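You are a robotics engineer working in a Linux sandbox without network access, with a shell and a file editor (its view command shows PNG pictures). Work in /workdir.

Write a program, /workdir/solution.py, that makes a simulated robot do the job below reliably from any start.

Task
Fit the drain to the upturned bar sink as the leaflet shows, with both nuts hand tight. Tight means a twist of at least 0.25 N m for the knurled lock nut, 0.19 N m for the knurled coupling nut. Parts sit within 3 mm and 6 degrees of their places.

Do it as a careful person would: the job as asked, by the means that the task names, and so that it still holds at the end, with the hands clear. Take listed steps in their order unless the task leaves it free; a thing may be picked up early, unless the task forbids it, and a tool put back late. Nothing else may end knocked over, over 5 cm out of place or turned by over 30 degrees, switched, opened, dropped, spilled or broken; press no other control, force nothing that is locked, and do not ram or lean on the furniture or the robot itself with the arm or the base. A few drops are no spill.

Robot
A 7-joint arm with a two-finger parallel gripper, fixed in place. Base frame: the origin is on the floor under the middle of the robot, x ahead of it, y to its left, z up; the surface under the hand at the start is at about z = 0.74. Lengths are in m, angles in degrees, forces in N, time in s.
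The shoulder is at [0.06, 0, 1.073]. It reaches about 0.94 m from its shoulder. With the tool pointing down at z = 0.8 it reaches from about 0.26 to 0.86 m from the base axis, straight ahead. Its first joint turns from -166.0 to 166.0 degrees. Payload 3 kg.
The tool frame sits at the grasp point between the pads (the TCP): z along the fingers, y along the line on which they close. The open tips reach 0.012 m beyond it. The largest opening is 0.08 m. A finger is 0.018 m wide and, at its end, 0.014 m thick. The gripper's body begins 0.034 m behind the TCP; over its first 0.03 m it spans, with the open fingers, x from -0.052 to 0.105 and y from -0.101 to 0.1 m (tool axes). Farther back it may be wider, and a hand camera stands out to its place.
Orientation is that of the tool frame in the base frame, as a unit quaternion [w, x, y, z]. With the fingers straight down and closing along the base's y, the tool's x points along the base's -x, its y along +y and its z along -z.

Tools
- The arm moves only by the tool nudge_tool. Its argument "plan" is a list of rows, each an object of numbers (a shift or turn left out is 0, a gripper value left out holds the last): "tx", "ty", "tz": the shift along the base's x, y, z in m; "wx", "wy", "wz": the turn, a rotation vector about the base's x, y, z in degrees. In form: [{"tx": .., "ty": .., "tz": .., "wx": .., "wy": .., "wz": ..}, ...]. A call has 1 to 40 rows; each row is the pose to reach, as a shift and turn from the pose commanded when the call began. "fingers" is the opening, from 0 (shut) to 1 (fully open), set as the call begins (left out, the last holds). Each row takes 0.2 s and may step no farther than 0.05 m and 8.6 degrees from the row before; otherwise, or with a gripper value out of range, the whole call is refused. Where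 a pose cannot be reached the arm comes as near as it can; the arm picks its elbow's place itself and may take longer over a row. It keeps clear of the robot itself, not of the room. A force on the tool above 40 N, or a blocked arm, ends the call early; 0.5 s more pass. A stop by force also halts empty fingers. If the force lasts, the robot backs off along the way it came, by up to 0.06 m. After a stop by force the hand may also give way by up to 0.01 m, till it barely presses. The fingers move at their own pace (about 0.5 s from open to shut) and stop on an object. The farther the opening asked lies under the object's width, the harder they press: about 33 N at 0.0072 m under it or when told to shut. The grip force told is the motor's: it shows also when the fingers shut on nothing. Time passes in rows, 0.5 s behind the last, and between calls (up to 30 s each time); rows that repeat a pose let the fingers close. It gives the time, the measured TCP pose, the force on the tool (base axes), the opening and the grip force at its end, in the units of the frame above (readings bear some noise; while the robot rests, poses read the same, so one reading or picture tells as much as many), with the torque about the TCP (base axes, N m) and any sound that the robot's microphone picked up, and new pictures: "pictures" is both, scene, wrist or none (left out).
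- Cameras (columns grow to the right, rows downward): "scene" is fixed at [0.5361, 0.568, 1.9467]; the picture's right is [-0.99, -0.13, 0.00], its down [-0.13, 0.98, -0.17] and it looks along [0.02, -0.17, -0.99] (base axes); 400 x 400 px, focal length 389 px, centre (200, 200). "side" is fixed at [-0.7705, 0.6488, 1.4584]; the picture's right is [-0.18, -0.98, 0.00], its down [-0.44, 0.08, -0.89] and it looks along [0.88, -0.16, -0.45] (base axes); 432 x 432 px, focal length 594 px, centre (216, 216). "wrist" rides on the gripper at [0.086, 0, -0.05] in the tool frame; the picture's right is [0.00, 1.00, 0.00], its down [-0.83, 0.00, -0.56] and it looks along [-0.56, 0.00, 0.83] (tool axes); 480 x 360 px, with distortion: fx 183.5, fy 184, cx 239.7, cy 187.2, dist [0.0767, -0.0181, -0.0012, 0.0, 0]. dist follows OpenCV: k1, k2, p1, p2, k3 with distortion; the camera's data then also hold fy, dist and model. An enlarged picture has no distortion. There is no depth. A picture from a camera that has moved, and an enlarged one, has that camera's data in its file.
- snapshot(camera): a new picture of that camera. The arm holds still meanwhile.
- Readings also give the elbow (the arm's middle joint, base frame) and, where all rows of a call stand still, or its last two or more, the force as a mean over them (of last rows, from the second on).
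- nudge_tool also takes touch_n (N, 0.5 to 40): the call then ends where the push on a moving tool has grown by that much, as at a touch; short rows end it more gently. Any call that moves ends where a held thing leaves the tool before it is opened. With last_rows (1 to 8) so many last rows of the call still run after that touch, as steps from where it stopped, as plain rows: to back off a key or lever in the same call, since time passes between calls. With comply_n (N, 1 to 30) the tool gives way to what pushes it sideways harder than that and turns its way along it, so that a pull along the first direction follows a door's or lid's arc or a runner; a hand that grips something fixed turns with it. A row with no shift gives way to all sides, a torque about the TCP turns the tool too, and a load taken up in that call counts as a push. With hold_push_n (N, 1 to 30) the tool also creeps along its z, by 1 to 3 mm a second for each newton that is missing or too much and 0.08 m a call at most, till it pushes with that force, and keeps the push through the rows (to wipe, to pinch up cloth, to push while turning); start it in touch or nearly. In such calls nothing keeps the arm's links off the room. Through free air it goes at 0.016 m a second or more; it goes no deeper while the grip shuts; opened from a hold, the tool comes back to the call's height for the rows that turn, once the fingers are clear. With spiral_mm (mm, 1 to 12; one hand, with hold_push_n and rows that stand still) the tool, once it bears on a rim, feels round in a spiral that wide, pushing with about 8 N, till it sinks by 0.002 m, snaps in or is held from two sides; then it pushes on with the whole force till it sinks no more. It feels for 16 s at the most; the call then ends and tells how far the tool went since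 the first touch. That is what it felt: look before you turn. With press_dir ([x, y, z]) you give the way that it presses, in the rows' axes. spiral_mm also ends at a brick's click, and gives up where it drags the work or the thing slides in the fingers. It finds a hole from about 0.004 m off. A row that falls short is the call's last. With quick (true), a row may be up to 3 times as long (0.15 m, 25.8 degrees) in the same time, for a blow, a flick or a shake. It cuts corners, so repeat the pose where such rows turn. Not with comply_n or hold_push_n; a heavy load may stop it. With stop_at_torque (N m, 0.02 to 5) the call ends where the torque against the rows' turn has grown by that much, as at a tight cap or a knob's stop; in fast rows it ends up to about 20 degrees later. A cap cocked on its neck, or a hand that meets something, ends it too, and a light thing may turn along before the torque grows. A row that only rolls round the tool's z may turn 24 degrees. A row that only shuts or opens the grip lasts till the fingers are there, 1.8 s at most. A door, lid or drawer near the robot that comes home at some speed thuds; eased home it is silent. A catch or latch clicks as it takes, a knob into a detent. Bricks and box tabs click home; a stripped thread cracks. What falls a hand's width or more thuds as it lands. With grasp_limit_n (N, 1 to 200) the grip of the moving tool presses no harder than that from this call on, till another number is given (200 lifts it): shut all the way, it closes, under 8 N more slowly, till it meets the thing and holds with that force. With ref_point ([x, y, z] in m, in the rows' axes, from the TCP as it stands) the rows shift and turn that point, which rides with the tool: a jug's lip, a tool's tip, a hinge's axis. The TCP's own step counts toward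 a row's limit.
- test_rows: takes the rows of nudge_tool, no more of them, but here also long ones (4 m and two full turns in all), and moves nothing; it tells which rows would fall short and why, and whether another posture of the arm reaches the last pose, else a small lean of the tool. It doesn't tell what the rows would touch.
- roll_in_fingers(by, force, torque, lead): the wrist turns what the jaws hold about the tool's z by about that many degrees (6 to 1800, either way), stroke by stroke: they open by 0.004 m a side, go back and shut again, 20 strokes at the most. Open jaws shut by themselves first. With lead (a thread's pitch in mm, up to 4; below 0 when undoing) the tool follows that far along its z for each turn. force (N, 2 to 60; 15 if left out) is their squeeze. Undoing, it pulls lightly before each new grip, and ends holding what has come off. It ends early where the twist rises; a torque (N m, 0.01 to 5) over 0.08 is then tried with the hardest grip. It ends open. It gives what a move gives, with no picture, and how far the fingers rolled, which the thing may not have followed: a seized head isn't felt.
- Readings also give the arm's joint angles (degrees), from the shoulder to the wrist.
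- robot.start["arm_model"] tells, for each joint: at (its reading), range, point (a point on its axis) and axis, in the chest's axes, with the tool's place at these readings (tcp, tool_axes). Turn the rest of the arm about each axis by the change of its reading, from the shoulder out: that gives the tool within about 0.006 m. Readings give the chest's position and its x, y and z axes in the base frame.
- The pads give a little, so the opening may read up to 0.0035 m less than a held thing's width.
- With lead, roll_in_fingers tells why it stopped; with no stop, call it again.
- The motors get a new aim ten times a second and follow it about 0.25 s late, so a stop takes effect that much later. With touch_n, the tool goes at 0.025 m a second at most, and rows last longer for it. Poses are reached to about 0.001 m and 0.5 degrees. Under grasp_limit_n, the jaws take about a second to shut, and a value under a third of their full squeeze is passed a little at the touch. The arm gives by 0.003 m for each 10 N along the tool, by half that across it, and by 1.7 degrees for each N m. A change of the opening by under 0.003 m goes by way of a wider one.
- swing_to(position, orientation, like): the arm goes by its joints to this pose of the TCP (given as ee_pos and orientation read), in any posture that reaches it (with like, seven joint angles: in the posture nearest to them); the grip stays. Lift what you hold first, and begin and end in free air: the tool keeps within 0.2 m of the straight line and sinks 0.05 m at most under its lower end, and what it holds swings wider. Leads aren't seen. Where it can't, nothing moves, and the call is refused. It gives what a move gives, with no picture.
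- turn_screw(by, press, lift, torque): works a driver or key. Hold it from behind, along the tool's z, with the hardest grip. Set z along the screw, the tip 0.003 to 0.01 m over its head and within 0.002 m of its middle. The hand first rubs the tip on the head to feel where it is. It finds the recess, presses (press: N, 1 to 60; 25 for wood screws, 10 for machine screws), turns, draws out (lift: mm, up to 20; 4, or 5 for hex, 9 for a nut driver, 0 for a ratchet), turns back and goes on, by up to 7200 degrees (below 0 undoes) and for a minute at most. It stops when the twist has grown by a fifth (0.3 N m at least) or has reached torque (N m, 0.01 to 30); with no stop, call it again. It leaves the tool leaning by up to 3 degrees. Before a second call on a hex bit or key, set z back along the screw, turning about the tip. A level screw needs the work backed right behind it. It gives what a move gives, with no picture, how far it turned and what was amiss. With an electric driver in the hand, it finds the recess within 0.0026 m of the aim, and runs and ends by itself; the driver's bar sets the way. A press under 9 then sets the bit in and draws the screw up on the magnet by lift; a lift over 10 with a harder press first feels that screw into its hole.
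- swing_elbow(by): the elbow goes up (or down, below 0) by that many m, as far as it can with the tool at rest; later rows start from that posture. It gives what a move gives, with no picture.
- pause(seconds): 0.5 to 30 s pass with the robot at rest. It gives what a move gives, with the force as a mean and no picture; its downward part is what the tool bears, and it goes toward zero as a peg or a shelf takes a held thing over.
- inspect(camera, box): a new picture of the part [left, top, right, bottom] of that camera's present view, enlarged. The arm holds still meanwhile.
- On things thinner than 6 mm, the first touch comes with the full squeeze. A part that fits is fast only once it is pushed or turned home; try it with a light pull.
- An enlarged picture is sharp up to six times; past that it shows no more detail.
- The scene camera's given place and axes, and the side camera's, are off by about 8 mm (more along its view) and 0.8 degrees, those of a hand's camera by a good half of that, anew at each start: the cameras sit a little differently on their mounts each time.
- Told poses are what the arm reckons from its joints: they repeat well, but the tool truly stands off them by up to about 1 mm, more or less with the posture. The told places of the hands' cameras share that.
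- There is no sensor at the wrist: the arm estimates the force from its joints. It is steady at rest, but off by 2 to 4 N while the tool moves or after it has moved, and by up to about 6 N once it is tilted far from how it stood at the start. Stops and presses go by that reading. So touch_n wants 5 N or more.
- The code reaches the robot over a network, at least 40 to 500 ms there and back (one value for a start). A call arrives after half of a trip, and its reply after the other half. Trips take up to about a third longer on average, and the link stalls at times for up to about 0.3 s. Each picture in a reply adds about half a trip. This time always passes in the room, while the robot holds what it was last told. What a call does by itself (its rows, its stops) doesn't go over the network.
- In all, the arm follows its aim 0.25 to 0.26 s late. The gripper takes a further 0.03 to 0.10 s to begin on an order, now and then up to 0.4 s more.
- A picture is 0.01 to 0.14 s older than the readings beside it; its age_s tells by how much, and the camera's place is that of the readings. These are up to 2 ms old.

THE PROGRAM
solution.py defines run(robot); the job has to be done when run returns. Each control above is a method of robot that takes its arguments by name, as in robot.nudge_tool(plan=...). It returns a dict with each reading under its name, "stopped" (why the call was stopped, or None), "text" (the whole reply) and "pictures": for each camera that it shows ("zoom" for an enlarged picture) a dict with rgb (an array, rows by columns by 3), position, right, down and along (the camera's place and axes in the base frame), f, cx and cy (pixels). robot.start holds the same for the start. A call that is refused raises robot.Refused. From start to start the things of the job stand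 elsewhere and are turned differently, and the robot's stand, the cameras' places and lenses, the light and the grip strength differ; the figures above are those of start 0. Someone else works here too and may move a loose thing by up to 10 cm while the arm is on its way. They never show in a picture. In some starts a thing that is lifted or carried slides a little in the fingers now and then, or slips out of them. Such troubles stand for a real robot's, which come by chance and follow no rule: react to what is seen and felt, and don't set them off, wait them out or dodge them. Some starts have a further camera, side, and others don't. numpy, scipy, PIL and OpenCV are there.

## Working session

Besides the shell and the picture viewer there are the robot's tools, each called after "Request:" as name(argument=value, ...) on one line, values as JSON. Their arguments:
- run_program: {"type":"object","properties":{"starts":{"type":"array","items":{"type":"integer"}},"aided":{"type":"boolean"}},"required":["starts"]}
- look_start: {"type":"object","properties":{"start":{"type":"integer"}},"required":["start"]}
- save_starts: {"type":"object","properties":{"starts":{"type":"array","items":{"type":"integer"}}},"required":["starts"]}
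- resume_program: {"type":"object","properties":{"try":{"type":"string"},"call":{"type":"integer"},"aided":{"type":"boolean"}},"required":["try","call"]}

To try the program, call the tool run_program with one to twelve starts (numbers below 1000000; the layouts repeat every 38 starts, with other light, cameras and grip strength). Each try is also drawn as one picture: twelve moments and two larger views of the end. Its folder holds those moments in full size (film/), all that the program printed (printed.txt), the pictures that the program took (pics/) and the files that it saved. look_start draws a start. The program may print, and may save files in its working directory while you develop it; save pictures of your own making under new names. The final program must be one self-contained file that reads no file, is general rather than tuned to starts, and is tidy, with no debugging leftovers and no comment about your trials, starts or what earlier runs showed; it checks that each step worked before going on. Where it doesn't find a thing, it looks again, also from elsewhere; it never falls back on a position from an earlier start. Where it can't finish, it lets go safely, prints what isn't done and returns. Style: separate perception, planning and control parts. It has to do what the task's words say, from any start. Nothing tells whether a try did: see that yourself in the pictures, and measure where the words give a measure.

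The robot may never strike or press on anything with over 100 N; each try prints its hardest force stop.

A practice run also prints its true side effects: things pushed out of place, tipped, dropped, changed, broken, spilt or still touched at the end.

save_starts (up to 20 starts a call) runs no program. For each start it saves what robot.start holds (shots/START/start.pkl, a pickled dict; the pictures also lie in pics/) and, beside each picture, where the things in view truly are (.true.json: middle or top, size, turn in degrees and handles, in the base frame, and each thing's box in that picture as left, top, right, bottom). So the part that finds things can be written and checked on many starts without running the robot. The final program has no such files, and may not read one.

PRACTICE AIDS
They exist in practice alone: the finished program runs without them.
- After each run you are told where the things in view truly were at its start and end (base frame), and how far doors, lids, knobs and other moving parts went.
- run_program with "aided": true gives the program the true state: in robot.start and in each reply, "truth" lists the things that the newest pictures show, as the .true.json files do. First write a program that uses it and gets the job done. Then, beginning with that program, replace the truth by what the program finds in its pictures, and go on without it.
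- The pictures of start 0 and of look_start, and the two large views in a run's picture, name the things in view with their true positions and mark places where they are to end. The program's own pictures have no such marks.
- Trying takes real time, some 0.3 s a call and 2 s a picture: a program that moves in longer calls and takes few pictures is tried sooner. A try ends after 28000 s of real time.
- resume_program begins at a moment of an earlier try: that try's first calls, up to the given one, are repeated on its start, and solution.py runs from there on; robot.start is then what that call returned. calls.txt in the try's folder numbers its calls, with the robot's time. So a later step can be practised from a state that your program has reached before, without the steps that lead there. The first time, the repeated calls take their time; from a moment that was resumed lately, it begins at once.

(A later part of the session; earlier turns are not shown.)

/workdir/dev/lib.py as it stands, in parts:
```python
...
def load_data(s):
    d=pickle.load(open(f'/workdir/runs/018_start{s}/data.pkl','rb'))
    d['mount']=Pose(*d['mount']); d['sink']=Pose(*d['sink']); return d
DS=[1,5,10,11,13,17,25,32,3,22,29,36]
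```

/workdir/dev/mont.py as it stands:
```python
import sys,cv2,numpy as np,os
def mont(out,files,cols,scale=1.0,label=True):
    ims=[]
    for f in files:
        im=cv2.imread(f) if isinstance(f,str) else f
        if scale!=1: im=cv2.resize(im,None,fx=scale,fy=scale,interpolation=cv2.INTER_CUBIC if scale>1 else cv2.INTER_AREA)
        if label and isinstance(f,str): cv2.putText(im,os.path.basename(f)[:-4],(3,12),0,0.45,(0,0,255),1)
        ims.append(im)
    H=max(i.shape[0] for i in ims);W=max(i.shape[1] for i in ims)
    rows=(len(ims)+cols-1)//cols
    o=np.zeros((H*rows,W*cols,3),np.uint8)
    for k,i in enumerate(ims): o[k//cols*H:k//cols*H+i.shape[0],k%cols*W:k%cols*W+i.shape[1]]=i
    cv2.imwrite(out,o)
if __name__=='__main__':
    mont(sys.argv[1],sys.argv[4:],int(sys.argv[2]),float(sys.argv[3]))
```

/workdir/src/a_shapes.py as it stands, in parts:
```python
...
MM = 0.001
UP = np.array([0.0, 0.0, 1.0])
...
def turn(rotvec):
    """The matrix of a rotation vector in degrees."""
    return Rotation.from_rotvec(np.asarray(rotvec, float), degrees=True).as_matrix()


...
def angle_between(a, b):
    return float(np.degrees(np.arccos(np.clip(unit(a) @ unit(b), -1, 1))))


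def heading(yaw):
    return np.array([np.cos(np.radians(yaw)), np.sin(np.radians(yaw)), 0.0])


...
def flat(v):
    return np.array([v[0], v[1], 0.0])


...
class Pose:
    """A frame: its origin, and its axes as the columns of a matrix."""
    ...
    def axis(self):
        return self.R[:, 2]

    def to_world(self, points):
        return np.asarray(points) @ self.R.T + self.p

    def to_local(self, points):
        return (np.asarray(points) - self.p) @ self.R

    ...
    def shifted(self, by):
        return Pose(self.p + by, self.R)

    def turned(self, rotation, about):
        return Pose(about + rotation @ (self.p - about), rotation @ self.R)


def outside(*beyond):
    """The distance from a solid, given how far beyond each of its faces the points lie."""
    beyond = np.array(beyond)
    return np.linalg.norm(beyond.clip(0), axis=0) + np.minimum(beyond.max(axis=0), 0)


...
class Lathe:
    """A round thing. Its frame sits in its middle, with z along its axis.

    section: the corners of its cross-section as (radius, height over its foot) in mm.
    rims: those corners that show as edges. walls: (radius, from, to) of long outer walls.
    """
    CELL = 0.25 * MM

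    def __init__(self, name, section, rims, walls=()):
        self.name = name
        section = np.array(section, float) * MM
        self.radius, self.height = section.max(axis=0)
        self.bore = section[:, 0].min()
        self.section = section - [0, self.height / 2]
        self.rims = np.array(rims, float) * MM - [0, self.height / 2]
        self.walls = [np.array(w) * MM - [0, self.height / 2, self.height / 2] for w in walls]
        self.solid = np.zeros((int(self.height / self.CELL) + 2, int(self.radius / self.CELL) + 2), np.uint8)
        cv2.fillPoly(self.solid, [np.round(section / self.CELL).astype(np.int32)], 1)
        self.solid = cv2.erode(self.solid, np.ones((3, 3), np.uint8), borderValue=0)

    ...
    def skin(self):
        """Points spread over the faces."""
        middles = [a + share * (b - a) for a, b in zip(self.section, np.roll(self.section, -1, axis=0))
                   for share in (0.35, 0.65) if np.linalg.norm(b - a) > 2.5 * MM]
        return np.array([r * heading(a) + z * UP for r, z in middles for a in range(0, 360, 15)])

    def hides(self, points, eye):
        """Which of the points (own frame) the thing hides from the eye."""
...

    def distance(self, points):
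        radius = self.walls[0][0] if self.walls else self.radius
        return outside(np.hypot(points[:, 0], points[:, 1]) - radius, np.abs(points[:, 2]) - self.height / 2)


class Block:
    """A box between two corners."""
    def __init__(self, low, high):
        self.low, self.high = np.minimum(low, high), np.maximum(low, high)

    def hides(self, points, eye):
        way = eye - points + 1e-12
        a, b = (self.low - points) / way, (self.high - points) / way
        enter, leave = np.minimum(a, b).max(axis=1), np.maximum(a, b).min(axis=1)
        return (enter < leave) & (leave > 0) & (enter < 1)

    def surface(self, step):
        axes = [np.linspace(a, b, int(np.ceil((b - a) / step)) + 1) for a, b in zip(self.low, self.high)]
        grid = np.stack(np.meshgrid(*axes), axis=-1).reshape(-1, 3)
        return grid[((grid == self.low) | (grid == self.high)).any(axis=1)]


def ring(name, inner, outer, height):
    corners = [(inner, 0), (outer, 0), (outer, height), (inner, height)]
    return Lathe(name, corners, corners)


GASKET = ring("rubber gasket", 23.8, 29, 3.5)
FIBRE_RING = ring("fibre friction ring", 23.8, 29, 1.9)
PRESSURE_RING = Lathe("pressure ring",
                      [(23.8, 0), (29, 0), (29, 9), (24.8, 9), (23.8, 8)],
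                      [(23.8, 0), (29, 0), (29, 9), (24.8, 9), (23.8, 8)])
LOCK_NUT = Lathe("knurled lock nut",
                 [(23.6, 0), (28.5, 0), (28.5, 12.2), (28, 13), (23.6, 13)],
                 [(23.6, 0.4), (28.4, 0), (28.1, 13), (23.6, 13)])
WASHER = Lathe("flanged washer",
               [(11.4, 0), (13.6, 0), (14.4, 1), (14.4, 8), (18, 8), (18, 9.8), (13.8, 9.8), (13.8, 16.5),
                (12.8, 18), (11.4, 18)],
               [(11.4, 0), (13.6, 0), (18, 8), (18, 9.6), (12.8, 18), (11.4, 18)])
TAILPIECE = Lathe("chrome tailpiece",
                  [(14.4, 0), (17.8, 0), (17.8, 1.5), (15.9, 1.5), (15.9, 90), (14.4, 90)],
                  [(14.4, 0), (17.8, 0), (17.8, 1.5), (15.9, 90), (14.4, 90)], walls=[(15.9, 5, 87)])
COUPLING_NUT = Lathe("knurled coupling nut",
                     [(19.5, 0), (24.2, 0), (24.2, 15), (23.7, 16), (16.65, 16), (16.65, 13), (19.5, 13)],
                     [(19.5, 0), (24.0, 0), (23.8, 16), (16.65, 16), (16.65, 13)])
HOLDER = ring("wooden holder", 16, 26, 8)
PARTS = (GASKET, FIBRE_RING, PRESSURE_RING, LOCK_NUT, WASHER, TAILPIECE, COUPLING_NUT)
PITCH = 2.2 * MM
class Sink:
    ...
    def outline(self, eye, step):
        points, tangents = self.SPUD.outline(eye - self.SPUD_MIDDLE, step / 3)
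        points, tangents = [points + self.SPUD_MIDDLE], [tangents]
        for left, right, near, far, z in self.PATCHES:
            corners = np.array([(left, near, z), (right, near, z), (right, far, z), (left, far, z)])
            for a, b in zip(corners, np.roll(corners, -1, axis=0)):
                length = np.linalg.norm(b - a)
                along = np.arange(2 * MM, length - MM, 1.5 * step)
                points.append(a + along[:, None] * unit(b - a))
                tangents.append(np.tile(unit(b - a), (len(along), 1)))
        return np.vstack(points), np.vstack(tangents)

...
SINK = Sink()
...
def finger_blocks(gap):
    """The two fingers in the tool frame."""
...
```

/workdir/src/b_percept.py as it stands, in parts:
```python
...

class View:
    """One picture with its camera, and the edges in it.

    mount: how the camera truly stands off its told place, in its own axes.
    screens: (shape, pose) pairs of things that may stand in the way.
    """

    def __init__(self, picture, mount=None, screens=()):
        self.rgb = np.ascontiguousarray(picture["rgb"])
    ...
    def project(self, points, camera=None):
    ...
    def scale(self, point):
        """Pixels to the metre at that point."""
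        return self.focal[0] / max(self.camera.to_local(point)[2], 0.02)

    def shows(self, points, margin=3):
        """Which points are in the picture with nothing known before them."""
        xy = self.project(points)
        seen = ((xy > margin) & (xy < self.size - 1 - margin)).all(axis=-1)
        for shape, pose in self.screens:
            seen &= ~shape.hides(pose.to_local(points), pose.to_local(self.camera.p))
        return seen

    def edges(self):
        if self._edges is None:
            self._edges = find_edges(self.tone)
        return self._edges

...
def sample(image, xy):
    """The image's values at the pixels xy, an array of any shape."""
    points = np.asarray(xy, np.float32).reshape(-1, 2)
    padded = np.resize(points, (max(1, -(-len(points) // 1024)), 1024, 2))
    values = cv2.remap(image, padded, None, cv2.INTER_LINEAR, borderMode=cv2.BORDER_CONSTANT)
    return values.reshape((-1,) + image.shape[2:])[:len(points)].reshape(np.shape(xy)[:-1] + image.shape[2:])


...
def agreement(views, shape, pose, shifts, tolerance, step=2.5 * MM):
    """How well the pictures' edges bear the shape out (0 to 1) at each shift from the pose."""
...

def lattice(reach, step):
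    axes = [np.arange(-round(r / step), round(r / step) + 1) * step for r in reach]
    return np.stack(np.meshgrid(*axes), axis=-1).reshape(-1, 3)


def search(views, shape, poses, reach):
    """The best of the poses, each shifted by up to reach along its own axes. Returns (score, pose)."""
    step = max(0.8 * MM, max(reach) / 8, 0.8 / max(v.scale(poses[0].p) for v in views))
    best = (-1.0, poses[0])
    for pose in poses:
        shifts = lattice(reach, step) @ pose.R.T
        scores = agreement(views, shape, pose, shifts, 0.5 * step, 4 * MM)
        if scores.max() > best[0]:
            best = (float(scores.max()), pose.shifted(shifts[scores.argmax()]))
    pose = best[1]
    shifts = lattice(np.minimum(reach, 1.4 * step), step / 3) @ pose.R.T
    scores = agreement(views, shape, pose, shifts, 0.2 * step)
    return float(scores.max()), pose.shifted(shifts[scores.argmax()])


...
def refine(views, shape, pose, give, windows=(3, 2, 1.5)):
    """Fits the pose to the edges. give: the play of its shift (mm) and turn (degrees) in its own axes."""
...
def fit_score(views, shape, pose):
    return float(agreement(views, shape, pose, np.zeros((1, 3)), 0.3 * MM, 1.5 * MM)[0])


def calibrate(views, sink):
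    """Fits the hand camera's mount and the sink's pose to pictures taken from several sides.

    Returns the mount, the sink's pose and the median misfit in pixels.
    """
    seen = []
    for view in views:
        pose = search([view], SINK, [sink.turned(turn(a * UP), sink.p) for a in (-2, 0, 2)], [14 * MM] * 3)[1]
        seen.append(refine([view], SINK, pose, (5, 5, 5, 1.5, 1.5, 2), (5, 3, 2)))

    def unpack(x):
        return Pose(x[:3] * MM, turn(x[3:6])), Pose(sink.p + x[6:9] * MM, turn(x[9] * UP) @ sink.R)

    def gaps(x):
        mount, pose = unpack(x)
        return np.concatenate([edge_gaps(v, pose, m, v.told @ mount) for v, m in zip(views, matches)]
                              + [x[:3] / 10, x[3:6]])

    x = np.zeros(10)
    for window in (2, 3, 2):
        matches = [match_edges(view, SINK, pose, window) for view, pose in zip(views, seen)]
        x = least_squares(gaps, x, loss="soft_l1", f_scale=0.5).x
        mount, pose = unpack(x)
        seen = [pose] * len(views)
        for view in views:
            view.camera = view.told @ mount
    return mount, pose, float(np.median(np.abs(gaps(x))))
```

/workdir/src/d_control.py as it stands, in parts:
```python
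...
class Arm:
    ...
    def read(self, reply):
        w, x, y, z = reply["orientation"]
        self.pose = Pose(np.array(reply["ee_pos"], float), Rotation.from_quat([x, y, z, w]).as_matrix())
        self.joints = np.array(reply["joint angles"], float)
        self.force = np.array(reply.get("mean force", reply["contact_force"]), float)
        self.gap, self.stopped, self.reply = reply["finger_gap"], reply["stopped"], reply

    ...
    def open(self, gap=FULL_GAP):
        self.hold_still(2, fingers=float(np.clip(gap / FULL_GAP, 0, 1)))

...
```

```bash
cd /workdir; python3 - <<'EOF'
s=open('src/a_shapes.py').read()
s=s.replace('''    rims: those corners that show as edges. walls: (radius, from, to) of long outer walls.
''','''    rims: those corners that show as edges. walls: (radius, from, to) of long outer walls.
    tint: its colour, as the logarithms of red to green, green to blue and green to the surroundings.
''')
s=s.replace('''    def __init__(self, name, section, rims, walls=()):
        self.name = name
''','''    def __init__(self, name, tint, section, rims, walls=()):
        self.name, self.tint = name, np.array(tint)
''')
s=s.replace('''def ring(name, inner, outer, height):''','''def ring(name, tint, inner, outer, height):''').replace("Lathe(name, corners, corners)","Lathe(name, tint, corners, corners)")
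for n,t in (("rubber gasket","0.1, 0.07, -0.75"),("fibre friction ring","0.58, 0.13, -0.25"),("pressure ring","0.08, 0.08, 0.08"),("knurled lock nut","0.23, 0.48, -0.15"),("flanged washer","0.05, 0.08, 0.15"),("chrome tailpiece","0.16, 0.19, -0.25"),("knurled coupling nut","0.05, 0.06, 0.25"),("wooden holder","0.17, 0.24, 0.12"),("spud","0.1, 0.1, 0")):
    s=s.replace(f'("{n}",',f'("{n}", ({t}),')
s=s.replace('''    def surface(self, step):''','''    def distance(self, points):
        return outside(*np.maximum(self.low - points, points - self.high).T)

    def surface(self, step):''')
s=s.replace('''PARTS = (GASKET''','''RAILS = Block(np.array([-14, -38, -8]) * MM, np.array([14, 38, 0]) * MM)
THIN_RINGS = (GASKET, FIBRE_RING)
PARTS = (GASKET''')
s=s.replace('''    def distance(self, points):
        radius = self.walls''','''    def depth(self, axis):
        """How far its lowest point lies under its middle when its axis points that way."""
        return float((self.section[:, 0] * np.hypot(*axis[:2]) - self.section[:, 1] * axis[2]).max())

    def distance(self, points):
        radius = self.walls''')
open('src/a_shapes.py','w').write(s)

s=open('src/b_percept.py').read()
s=s.replace('''each shifted by up to reach along its own axes.''','''each shifted by up to reach along the base's axes.''')
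s=s.replace("lattice(reach, step) @ pose.R.T","lattice(reach, step)").replace("step / 3) @ pose.R.T","step / 3)")
s=s.replace('''def calibrate(views, sink):''','''def likeness(view, shape, pose):
    """How well the colour at that place suits the part (0 to 1)."""
    points = shape.skin()
    points = pose.to_world(points[~shape.hides(points, pose.to_local(view.camera.p))])
    points = points[view.shows(points)]
    if len(points) < 5:
        return 0.0
    red, green, blue = np.log(sample(view.rgb, view.project(points)) + 8.0).mean(axis=0)
    tint = np.array([red - green, green - blue, green - np.log(np.median(view.rgb[::4, ::4]) + 8)])
    unlike = np.linalg.norm((tint - shape.tint) / [0.09, 0.12, 0.25])
    return float(np.exp(-0.5 * max(0.0, unlike - 1.3) ** 2))


@dataclass
class Sighting:
    shape: object
    pose: Pose
    fit: float
    colour: float = 1.0

    @property
    def score(self):
        return self.fit * (0.3 + 0.7 * self.colour)


def leaning(pose, angles, directions=8):
    """The pose, and the same tipped by each of the angles in several directions."""
    return [pose] + [pose @ Pose(np.zeros(3), turn(angle * heading(360 * k / directions)))
                     for angle in angles for k in range(directions)]


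def examine(view, part, poses, reach):
    """Fits a part to the picture, beginning from the best of the poses."""
    pose = search([view], part, poses, reach)[1]
    pose = refine([view], part, pose, (4, 4, 4, 8, 8, 0), (4, 2.5, 1.5))
    return Sighting(part, pose, fit_score([view], part, pose), likeness(view, part, pose))


def stances(part, fallen):
    """The turns in which a part may rest: as it is laid out, or also as it may land after a fall."""
    tips = [(0, 0)]
    if fallen and part not in THIN_RINGS:
        side = {TAILPIECE: (88.8,), WASHER: (66, 114)}.get(part, (90,))
        tips += [(180, 0)] + [(tip, yaw) for tip in side for yaw in range(0, 360, 10 if part is TAILPIECE else 20)]
    return [turn(tip * heading(yaw)) for tip, yaw in tips]


def spot_parts(view, parts, floor, tile, fallen=()):
    """Finds parts that rest on the floor, a list of points with tile between them. Best first."""
    step = max(2 * MM, 1.6 / view.scale(floor.mean(axis=0)))
    shifts = lattice((0.6 * tile, 0.6 * tile, 0), step)
    sightings = []
    for part in parts:
        peaks = []
        for point in floor:
            for stance in stances(part, part in fallen):
                pose = Pose(point + (part.depth(stance[:, 2]) + 3 * MM * (part in THIN_RINGS)) * UP, stance)
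                scores = agreement([view], part, pose, shifts, 0.5 * step, 5 * MM)
                peaks.append((scores.max(), pose.shifted(shifts[scores.argmax()])))
        peaks = [(score * (0.3 + 0.7 * likeness(view, part, pose)), pose) for score, pose in peaks if score > 0.12]
        tried = []
        for score, pose in sorted(peaks, key=lambda peak: -peak[0]):
            if score > 0.1 and len(tried) < 3 + 3 * (part in fallen) and not any(alike(pose, p) for p in tried):
                tried.append(pose)
                sightings.append(examine(view, part, leaning(pose, [15]), (10 * MM, 10 * MM, 0)))
    return sort_out(sightings)


def alike(a, b):
    return np.linalg.norm(a.p - b.p) < 15 * MM and angle_between(a.axis, b.axis) < 30


def sort_out(sightings):
    """Keeps the best sighting of each part and at each place."""
    kept = []
    for new in sorted(sightings, key=lambda s: -s.score):
        taken = any(new.shape is old.shape or np.linalg.norm(flat(new.pose.p - old.pose.p))
                    < 0.6 * (new.shape.radius + old.shape.radius) for old in kept)
        if new.score > LEAST_SCORE and not taken:
            kept.append(new)
    return kept


def spot_sink(view, places, tile):
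    """Finds the sink by the pads on its bottom, near one of the places (of the spud's mouth)."""
    step = 7 * MM
    shifts = lattice((tile / 2, tile / 2, 0), step)
    peaks = []
    for place in places:
        for yaw in np.arange(0, 180, 7.5):
            pose = Pose(place, turn(yaw * UP))
            scores = agreement([view], SINK, pose, shifts, 0.5 * step, 7 * MM)
            peaks.append((scores.max(), pose.shifted(shifts[scores.argmax()])))
    sightings = []
    for _, pose in sorted(peaks, key=lambda peak: -peak[0])[:4]:
        for half in (0, 180):
            sightings.append(examine_sink(view, [pose.turned(turn((half + a) * UP), pose.p) for a in (-3, 0, 3)], 8 * MM))
    return max(sightings, key=lambda s: s.score)


def examine_sink(view, poses, reach):
    pose = search([view], SINK, poses, (reach, reach, 0))[1]
    pose = refine([view], SINK, pose, (3, 3, 1.5, 0, 0, 2))
    return Sighting(SINK, pose, fit_score([view], SINK, pose))


def calibrate(views, sink):''')
s=s.replace('''class View:''','''LEAST_SCORE = 0.28


class View:''')
open('src/b_percept.py','w').write(s)
EOF
cat > dev/t6.py <<'EOF'
exec(open('/workdir/dev/lib.py').read())
import time
np.set_printoptions(precision=1)
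LEAST_SCORE=0.15
kind=sys.argv[1]
for s in DS:
    d=load_data(s); sk=d['sink']; out=[]
    for tag,p,a in d['data']:
        if not tag.startswith(kind) or (kind=='survey' and 'dist' in p): continue
        hand=Pose(a[0],a[1])
        v=View(p,None if kind=='scene' else d['mount'],[(SINK,sk)]+[(b,hand) for b in finger_blocks(a[2])])
        fl=sk.to_world([(u,w,-SINK.HEIGHT) for u in np.arange(-.48,.49,.06) for w in np.arange(-.24,.25,.06) if max(abs(u),abs(w))>.13]); fl=fl[v.shows(fl)]
        if kind=='wide': fl=fl[np.linalg.norm(fl-d['T'][tag[5:]]['centre'],axis=1)<0.13]
        t=time.time(); res=spot_parts(v,PARTS+(HOLDER,),fl,0.06)
        for r in res:
            tr=d['T'].get(r.shape.name) or dict(centre=sk.to_world([.25,-.07,-.154]),tilt=0)
            e=(r.pose.p-tr['centre'])*1000
            out.append(f"{r.shape.name.split()[1][:4]} {r.fit:.2f}/{r.colour:.1f}"+(' BAD' if np.hypot(*e[:2])>(30 if kind=='scene' else 6) else '')+(f" T{angle_between(r.pose.axis,UP):.0f}/{tr['tilt']}" if abs(angle_between(r.pose.axis,UP)-tr['tilt'])>5 or tr['tilt']>5 else ''))
        out.append(f'|{time.time()-t:.0f}s|')
    print(s,'; '.join(out))
EOF
python3 dev/t6.py survey & python3 dev/t6.py scene > /tmp/o2; wait; cat /tmp/o2
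```

```text
1 ring 0.71/1.0; gask 0.63/1.0; lock 0.54/0.9; fric 0.44/1.0; tail 0.38/1.0 BAD T20/0; |3s|; hold 0.73/1.0 BAD T12/0; coup 0.67/1.0; wash 0.65/1.0; tail 0.45/1.0 BAD T7/0; ring 0.23/1.0 BAD T7/0; gask 0.18/1.0 BAD T17/0; |4s|
5 ring 0.67/1.0 BAD T17/0; gask 0.62/1.0; lock 0.50/0.9 T18/16; fric 0.43/1.0; tail 0.33/1.0 BAD T17/0; |4s|; hold 0.75/1.0 BAD T12/0; coup 0.67/1.0 T9/0; wash 0.67/1.0; tail 0.52/1.0 BAD; gask 0.34/1.0 BAD T30/0; |4s|
10 gask 0.58/1.0 T20/0; lock 0.51/1.0; ring 0.51/1.0 BAD T14/16; coup 0.45/1.0 BAD T6/0; fric 0.40/1.0; tail 0.24/1.0 BAD T20/0; |3s|; hold 0.79/1.0 BAD T11/0; coup 0.61/1.0 T18/0; wash 0.60/1.0 BAD T38/0; tail 0.43/1.0; lock 0.31/0.3 BAD T10/0; |3s|
11 ring 0.64/1.0; gask 0.60/1.0; lock 0.54/1.0; wash 0.48/0.9 BAD T11/0; fric 0.39/1.0; tail 0.27/1.0 BAD T15/0; |4s|; hold 0.76/1.0 BAD T13/0; coup 0.67/1.0; wash 0.62/1.0; tail 0.43/1.0 BAD; gask 0.26/0.6 BAD T11/0; |4s|
13 ring 0.63/1.0 T20/0; gask 0.62/1.0; lock 0.61/1.0 T17/16; fric 0.47/1.0; tail 0.20/1.0 BAD; |3s|; hold 0.78/1.0 BAD T10/0; coup 0.70/1.0; tail 0.61/1.0 BAD; wash 0.60/1.0 T12/0; ring 0.28/1.0 BAD; lock 0.40/0.3 BAD T9/16; gask 0.19/1.0 BAD T22/0; |4s|
17 lock 0.67/1.0; ring 0.65/1.0 BAD T17/0; gask 0.63/1.0; fric 0.46/1.0; tail 0.38/1.0 BAD T16/0; wash 0.19/1.0 BAD T19/0; |3s|; hold 0.79/1.0 BAD T10/0; coup 0.66/1.0; wash 0.56/1.0 T13/0; tail 0.52/1.0 BAD T6/0; ring 0.44/1.0 BAD T8/0; gask 0.16/1.0 BAD T16/0; |4s|
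25 lock 0.62/1.0 T10/0; ring 0.62/1.0 BAD T10/0; gask 0.56/1.0 T17/0; fric 0.41/1.0; tail 0.24/1.0 BAD T20/0; |3s|; hold 0.79/1.0 BAD T10/0; wash 0.56/1.0 T22/0; coup 0.50/1.0 BAD; tail 0.48/1.0; |4s|
32 gask 0.57/1.0; lock 0.51/1.0; ring 0.42/1.0 BAD T16/17; fric 0.41/1.0; tail 0.38/1.0 BAD T18/0; |4s|; hold 0.75/1.0 BAD T11/0; coup 0.71/1.0; wash 0.63/1.0; tail 0.51/1.0 BAD; gask 0.26/1.0 BAD T19/0; |4s|
3 ring 0.67/1.0; gask 0.59/1.0 T20/0; lock 0.54/1.0; wash 0.50/0.9 BAD T9/0; fric 0.44/1.0; tail 0.40/1.0 BAD T17/0; |4s|; hold 0.73/1.0 BAD T10/0; coup 0.66/1.0 BAD T14/0; wash 0.60/1.0 T13/0; tail 0.60/1.0 BAD T17/0; |4s|
22 ring 0.59/1.0 BAD T9/0; lock 0.58/1.0 T6/0; gask 0.52/1.0; fric 0.39/1.0; tail 0.37/1.0 BAD T19/0; |4s|; hold 0.77/1.0 BAD T10/0; coup 0.67/1.0 T6/0; wash 0.59/1.0 T14/0; tail 0.44/1.0 BAD; gask 0.26/1.0 BAD T18/0; |4s|
29 gask 0.68/1.0; lock 0.59/0.9; ring 0.52/1.0; fric 0.45/1.0; wash 0.45/0.8 BAD T17/0; tail 0.23/1.0 BAD T15/0; |4s|; hold 0.75/1.0 BAD T11/0; coup 0.68/1.0; wash 0.63/1.0; tail 0.50/1.0; ring 0.26/1.0 BAD; |4s|
36 ring 0.66/1.0; gask 0.63/1.0; lock 0.56/1.0 BAD; fric 0.52/1.0; wash 0.43/0.9 BAD T22/0; tail 0.24/1.0 BAD T11/0; |4s|; hold 0.74/1.0 BAD T9/0; coup 0.65/1.0; wash 0.60/1.0 T10/0; tail 0.59/0.9; |4s|
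1 coup 0.70/1.0; wash 0.66/1.0; tail 0.58/1.0; hold 0.37/0.9 BAD T15/0; ring 0.29/1.0 BAD T12/0; lock 0.24/0.7 BAD T21/0; |4s|; gask 0.66/1.0 T12/0; ring 0.65/1.0 T14/0; fric 0.60/1.0 T20/0; lock 0.55/1.0; tail 0.38/1.0 BAD T15/0; wash 0.24/1.0 BAD T26/0; coup 0.19/0.8 BAD T18/0; |4s|
5 hold 0.75/1.0 T8/0; coup 0.74/1.0 T12/0; wash 0.65/1.0; tail 0.38/1.0; |4s|; lock 0.70/1.0 T16/16; ring 0.60/1.0 T6/0; gask 0.59/1.0; fric 0.50/1.0; tail 0.30/0.9 BAD; wash 0.22/1.0 BAD T22/0; |4s|
10 coup 0.71/1.0; hold 0.67/1.0 BAD; wash 0.64/1.0; tail 0.64/1.0; ring 0.46/1.0 BAD T3/16; gask 0.19/0.9 BAD T13/0; |4s|; gask 0.65/1.0; ring 0.61/1.0 T16/16; fric 0.60/1.0; lock 0.59/1.0 T14/0; wash 0.33/0.9 BAD T21/0; |4s|
11 hold 0.77/1.0 T15/0; coup 0.72/1.0 T5/0; wash 0.66/1.0 T11/0; tail 0.51/0.5 BAD T15/0; |4s|; gask 0.63/1.0; fric 0.58/1.0; lock 0.60/0.9; ring 0.53/1.0 T26/0; tail 0.36/0.8 BAD; wash 0.20/1.0 BAD T9/0; |4s|
13 coup 0.76/1.0 T19/0; hold 0.73/1.0 T16/0; wash 0.64/1.0; tail 0.46/1.0; ring 0.23/1.0 BAD T13/0; gask 0.33/0.2 BAD T19/0; |4s|; lock 0.72/1.0 T16/16; ring 0.55/1.0 BAD T32/0; gask 0.53/1.0; fric 0.44/1.0; hold 0.43/0.9 BAD; tail 0.32/1.0 BAD T14/0; |4s|
17 hold 0.69/1.0 T24/0; wash 0.66/1.0; coup 0.64/1.0; tail 0.47/1.0; |4s|; gask 0.64/1.0; ring 0.59/1.0 T21/0; fric 0.57/1.0; lock 0.60/0.8; tail 0.24/1.0 BAD; wash 0.22/1.0 BAD T13/0; coup 0.21/0.9 BAD T27/0; |4s|
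25 hold 0.78/1.0 T6/0; coup 0.65/1.0; wash 0.63/1.0 T17/0; tail 0.57/1.0; |4s|; ring 0.62/1.0 T5/0; gask 0.57/1.0; lock 0.54/1.0; fric 0.50/1.0; tail 0.32/0.9 BAD; wash 0.31/0.8 BAD T26/0; |4s|
32 coup 0.69/1.0; hold 0.67/1.0 BAD T9/0; wash 0.67/1.0; tail 0.62/1.0; lock 0.39/0.8 BAD T9/0; |4s|; ring 0.64/1.0 T17/17; gask 0.63/1.0; fric 0.60/1.0; lock 0.55/1.0 T14/0; wash 0.25/1.0 BAD T20/0; tail 0.20/1.0 BAD T15/0; |4s|
3 hold 0.65/1.0 BAD T11/0; wash 0.62/1.0; coup 0.58/1.0 T7/0; tail 0.53/1.0 BAD; gask 0.25/0.9 BAD T8/0; |5s|; ring 0.62/1.0; gask 0.60/1.0; fric 0.54/1.0; lock 0.54/1.0; wash 0.25/1.0 BAD T17/0; tail 0.24/0.9 BAD T15/0; |5s|
22 coup 0.76/1.0 T7/0; hold 0.70/1.0 T15/0; wash 0.67/1.0 T12/0; tail 0.64/1.0; |4s|; ring 0.63/1.0 T13/0; gask 0.59/1.0; fric 0.55/1.0; lock 0.57/0.8; tail 0.30/0.9 BAD T20/0; |4s|
29 hold 0.67/1.0 BAD T10/0; coup 0.62/1.0; tail 0.58/1.0; wash 0.54/1.0 BAD T15/0; |5s|; gask 0.66/1.0; lock 0.60/1.0; fric 0.55/1.0; ring 0.53/1.0 T7/0; wash 0.26/1.0 BAD T26/0; tail 0.24/0.9 BAD; |5s|
36 hold 0.69/1.0 BAD T10/0; coup 0.68/1.0; wash 0.64/1.0; tail 0.67/0.8 BAD T15/0; |5s|; ring 0.65/1.0; gask 0.61/1.0; fric 0.58/1.0; lock 0.60/0.8; wash 0.25/1.0 BAD T18/0; tail 0.22/1.0 BAD; |5s|
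```

```bash
cd /workdir && wc -l src/*.py dev/*.py && cat src/a_shapes.py
```

```text
  271 src/a_shapes.py
  318 src/b_percept.py
  117 src/c_plan.py
  115 src/d_control.py
   25 dev/base.py
   22 dev/dbg.py
   38 dev/exp1.py
   16 dev/exp2.py
   25 dev/exp3.py
   16 dev/exp4.py
   59 dev/exp5.py
   28 dev/exp6.py
   19 dev/exp7.py
   34 dev/exp8.py
   70 dev/fit0.py
   43 dev/fit1.py
   15 dev/lay.py
   24 dev/lib.py
   15 dev/mont.py
   20 dev/prof.py
   21 dev/prof2.py
   15 dev/sheet0.py
   18 dev/t1.py
   19 dev/t2.py
   10 dev/t3.py
   22 dev/t4.py
   25 dev/t5.py
   20 dev/t6.py
 1440 total
"""Fits the drain to the upturned bar sink, in the order of the leaflet.

The parts of this file: shapes, perception, planning, control, and the job itself.
Lengths are in m and angles in degrees, unless a name or a comment says otherwise.
"""
from dataclasses import dataclass, replace

import cv2
import numpy as np
from scipy.optimize import least_squares
from scipy.spatial.transform import Rotation

MM = 0.001
UP = np.array([0.0, 0.0, 1.0])
TABLE_Z = 0.74


class Failure(Exception):
    """A step did not work."""


def unit(v):
    v = np.asarray(v, float)
    return v / (np.linalg.norm(v, axis=-1, keepdims=True) + 1e-12)


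def turn(rotvec):
    """The matrix of a rotation vector in degrees."""
    return Rotation.from_rotvec(np.asarray(rotvec, float), degrees=True).as_matrix()


def rotvec_of(matrix):
    return Rotation.from_matrix(matrix).as_rotvec(degrees=True)


def turn_onto(a, b):
    """The shortest turn that takes direction a to direction b."""
    axis = np.cross(a, b)
    if np.linalg.norm(axis) < 1e-9:
        axis = np.cross(a, [1.0, 0.0, 0.0] if abs(a[0]) < 0.9 else [0.0, 1.0, 0.0])
    return turn(unit(axis) * angle_between(a, b))


def angle_between(a, b):
    return float(np.degrees(np.arccos(np.clip(unit(a) @ unit(b), -1, 1))))


def heading(yaw):
    return np.array([np.cos(np.radians(yaw)), np.sin(np.radians(yaw)), 0.0])


def azimuth(v):
    return float(np.degrees(np.arctan2(v[1], v[0])))


def wrap(angle):
    return (angle + 180.0) % 360.0 - 180.0


def flat(v):
    return np.array([v[0], v[1], 0.0])


@dataclass
class Pose:
    """A frame: its origin, and its axes as the columns of a matrix."""
    p: np.ndarray
    R: np.ndarray

    @property
    def axis(self):
        return self.R[:, 2]

    def to_world(self, points):
        return np.asarray(points) @ self.R.T + self.p

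    def to_local(self, points):
        return (np.asarray(points) - self.p) @ self.R

    def __matmul__(self, other):
        return Pose(self.to_world(other.p), self.R @ other.R)

    def inverse(self):
        return Pose(-self.R.T @ self.p, self.R.T)

    def shifted(self, by):
        return Pose(self.p + by, self.R)

    def turned(self, rotation, about):
        return Pose(about + rotation @ (self.p - about), rotation @ self.R)


def outside(*beyond):
    """The distance from a solid, given how far beyond each of its faces the points lie."""
    beyond = np.array(beyond)
    return np.linalg.norm(beyond.clip(0), axis=0) + np.minimum(beyond.max(axis=0), 0)


def upright(point):
    return Pose(np.array(point, float), np.eye(3))


# ======================================================================================
# Shapes
# ======================================================================================

class Lathe:
    """A round thing. Its frame sits in its middle, with z along its axis.

    section: the corners of its cross-section as (radius, height over its foot) in mm.
    rims: those corners that show as edges. walls: (radius, from, to) of long outer walls.
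    tint: its colour, as the logarithms of red to green, green to blue and green to the surroundings.
    """
    CELL = 0.25 * MM

    def __init__(self, name, tint, section, rims, walls=()):
        self.name, self.tint = name, np.array(tint)
        section = np.array(section, float) * MM
        self.radius, self.height = section.max(axis=0)
        self.bore = section[:, 0].min()
        self.section = section - [0, self.height / 2]
        self.rims = np.array(rims, float) * MM - [0, self.height / 2]
        self.walls = [np.array(w) * MM - [0, self.height / 2, self.height / 2] for w in walls]
        self.solid = np.zeros((int(self.height / self.CELL) + 2, int(self.radius / self.CELL) + 2), np.uint8)
        cv2.fillPoly(self.solid, [np.round(section / self.CELL).astype(np.int32)], 1)
        self.solid = cv2.erode(self.solid, np.ones((3, 3), np.uint8), borderValue=0)

    def outline(self, eye, step):
        """Points on the edges and their directions, for an eye in the thing's own frame."""
        points, tangents = [], []
        for r, z in self.rims:
            a = np.linspace(0, 2 * np.pi, max(12, int(2 * np.pi * r / step)), endpoint=False)
            points.append(np.c_[r * np.cos(a), r * np.sin(a), np.full(len(a), z)])
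            tangents.append(np.c_[-np.sin(a), np.cos(a), 0 * a])
        for r, low, high in self.walls:
            spread = np.degrees(np.arccos(min(1.0, r / (np.hypot(*eye[:2]) + 1e-9))))
            for side in (-spread, spread) if spread > 20 else ():
                z = np.arange(low, high, step)
                points.append(r * heading(azimuth(eye) + side) + z[:, None] * UP)
                tangents.append(np.tile(UP, (len(z), 1)))
        return np.vstack(points), np.vstack(tangents)

    def skin(self):
        """Points spread over the faces."""
        middles = [a + share * (b - a) for a, b in zip(self.section, np.roll(self.section, -1, axis=0))
                   for share in (0.35, 0.65) if np.linalg.norm(b - a) > 2.5 * MM]
        return np.array([r * heading(a) + z * UP for r, z in middles for a in range(0, 360, 15)])

    def hides(self, points, eye):
        """Which of the points (own frame) the thing hides from the eye."""
        way = unit(eye - points)
        size = np.hypot(self.radius, self.height / 2)
        nearest = -(points * way).sum(axis=1, keepdims=True)
        along = nearest + np.arange(-size, size, 0.7 * MM)
        q = points[:, None] + along[..., None] * way[:, None]
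        row = np.round((q[..., 2] + self.height / 2) / self.CELL).astype(int)
        col = np.round(np.hypot(q[..., 0], q[..., 1]) / self.CELL).astype(int)
        inside = self.solid[row.clip(0, self.solid.shape[0] - 1), col.clip(0, self.solid.shape[1] - 1)]
        return ((inside > 0) & (along > 0.5 * MM)).any(axis=1)

    def depth(self, axis):
        """How far its lowest point lies under its middle when its axis points that way."""
        return float((self.section[:, 0] * np.hypot(*axis[:2]) - self.section[:, 1] * axis[2]).max())

    def distance(self, points):
        radius = self.walls[0][0] if self.walls else self.radius
        return outside(np.hypot(points[:, 0], points[:, 1]) - radius, np.abs(points[:, 2]) - self.height / 2)


class Block:
    """A box between two corners."""

    def __init__(self, low, high):
        self.low, self.high = np.minimum(low, high), np.maximum(low, high)

    def hides(self, points, eye):
        way = eye - points + 1e-12
        a, b = (self.low - points) / way, (self.high - points) / way
        enter, leave = np.minimum(a, b).max(axis=1), np.maximum(a, b).min(axis=1)
        return (enter < leave) & (leave > 0) & (enter < 1)

    def distance(self, points):
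        return outside(*np.maximum(self.low - points, points - self.high).T)

    def surface(self, step):
        axes = [np.linspace(a, b, int(np.ceil((b - a) / step)) + 1) for a, b in zip(self.low, self.high)]
        grid = np.stack(np.meshgrid(*axes), axis=-1).reshape(-1, 3)
        return grid[((grid == self.low) | (grid == self.high)).any(axis=1)]


def ring(name, tint, inner, outer, height):
    corners = [(inner, 0), (outer, 0), (outer, height), (inner, height)]
    return Lathe(name, tint, corners, corners)


GASKET = ring("rubber gasket", (0.1, 0.07, -0.75), 23.8, 29, 3.5)
FIBRE_RING = ring("fibre friction ring", (0.58, 0.13, -0.25), 23.8, 29, 1.9)
PRESSURE_RING = Lathe("pressure ring", (0.08, 0.08, 0.08),
                      [(23.8, 0), (29, 0), (29, 9), (24.8, 9), (23.8, 8)],
                      [(23.8, 0), (29, 0), (29, 9), (24.8, 9), (23.8, 8)])
LOCK_NUT = Lathe("knurled lock nut", (0.23, 0.48, -0.15),
                 [(23.6, 0), (28.5, 0), (28.5, 12.2), (28, 13), (23.6, 13)],
                 [(23.6, 0.4), (28.4, 0), (28.1, 13), (23.6, 13)])
WASHER = Lathe("flanged washer", (0.05, 0.08, 0.15),
               [(11.4, 0), (13.6, 0), (14.4, 1), (14.4, 8), (18, 8), (18, 9.8), (13.8, 9.8), (13.8, 16.5),
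                (12.8, 18), (11.4, 18)],
               [(11.4, 0), (13.6, 0), (18, 8), (18, 9.6), (12.8, 18), (11.4, 18)])
TAILPIECE = Lathe("chrome tailpiece", (0.16, 0.19, -0.25),
                  [(14.4, 0), (17.8, 0), (17.8, 1.5), (15.9, 1.5), (15.9, 90), (14.4, 90)],
                  [(14.4, 0), (17.8, 0), (17.8, 1.5), (15.9, 90), (14.4, 90)], walls=[(15.9, 5, 87)])
COUPLING_NUT = Lathe("knurled coupling nut", (0.05, 0.06, 0.25),
                     [(19.5, 0), (24.2, 0), (24.2, 15), (23.7, 16), (16.65, 16), (16.65, 13), (19.5, 13)],
                     [(19.5, 0), (24.0, 0), (23.8, 16), (16.65, 16), (16.65, 13)])
HOLDER = ring("wooden holder", (0.17, 0.24, 0.12), 16, 26, 8)
RAILS = Block(np.array([-14, -38, -8]) * MM, np.array([14, 38, 0]) * MM)
THIN_RINGS = (GASKET, FIBRE_RING)
PARTS = (GASKET, FIBRE_RING, PRESSURE_RING, LOCK_NUT, WASHER, TAILPIECE, COUPLING_NUT)
PITCH = 2.2 * MM


class Sink:
    """The upturned sink. Its frame sits in the mouth of the spud; the label lies toward -y."""
    name = "bar sink"
    SPUD_HEIGHT = 48 * MM
    HEIGHT = 158 * MM
    BOARD_THICKNESS = 9 * MM
    SPUD = Lathe("spud", (0.1, 0.1, 0), [(15, 0), (22.7, 0), (22.7, 21.5), (18, 26), (18, 34), (18.7, 35), (18.7, 46.5),
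                          (17.6, 48), (16, 48), (15, 47)], [(15, 47)])
    SPUD_MIDDLE = np.array([0, 0, -SPUD_HEIGHT / 2])
    BOWL = Block(np.array([-100, -100, -158]) * MM, np.array([100, 100, -50]) * MM)
    PATCHES = np.array([(42, 82, -55, 55, -47.4), (-82, -42, -55, 55, -47.4), (-35, 35, -75, -55, -47.7)]) * MM

    def outline(self, eye, step):
        points, tangents = self.SPUD.outline(eye - self.SPUD_MIDDLE, step / 3)
        points, tangents = [points + self.SPUD_MIDDLE], [tangents]
        for left, right, near, far, z in self.PATCHES:
            corners = np.array([(left, near, z), (right, near, z), (right, far, z), (left, far, z)])
            for a, b in zip(corners, np.roll(corners, -1, axis=0)):
                length = np.linalg.norm(b - a)
                along = np.arange(2 * MM, length - MM, 1.5 * step)
                points.append(a + along[:, None] * unit(b - a))
                tangents.append(np.tile(unit(b - a), (len(along), 1)))
        return np.vstack(points), np.vstack(tangents)

    def hides(self, points, eye):
        return self.SPUD.hides(points - self.SPUD_MIDDLE, eye - self.SPUD_MIDDLE) | self.BOWL.hides(points, eye)


SINK = Sink()
TIP = 12 * MM
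FULL_GAP = 0.08


def finger_blocks(gap):
    """The two fingers in the tool frame."""
    blocks = []
    for side in (-1, 1):
        for x, inner, outer, low, high in ((9.5, -1.5, 14, -11, 12), (10.5, 5, 21, -22, -11), (11, 10, 27, -36, -22)):
            blocks.append(Block([-x * MM, side * (gap / 2 + inner * MM), low * MM],
                                [x * MM, side * (gap / 2 + outer * MM), high * MM]))
    return blocks


PALM = Block(np.array([-20, -102, -100]) * MM, np.array([20, 102, -34]) * MM)
BODY_BLOCKS = (PALM,
               Block(np.array([-53, -30, -100]) * MM, np.array([-28, 30, -58]) * MM),
               Block(np.array([68, -16, -80]) * MM, np.array([106, 16, -38]) * MM),
               Block(np.array([20, -7, -102]) * MM, np.array([75, 7, -65]) * MM),
               Block(np.array([-46, -46, -260]) * MM, np.array([46, 46, -100]) * MM))
```

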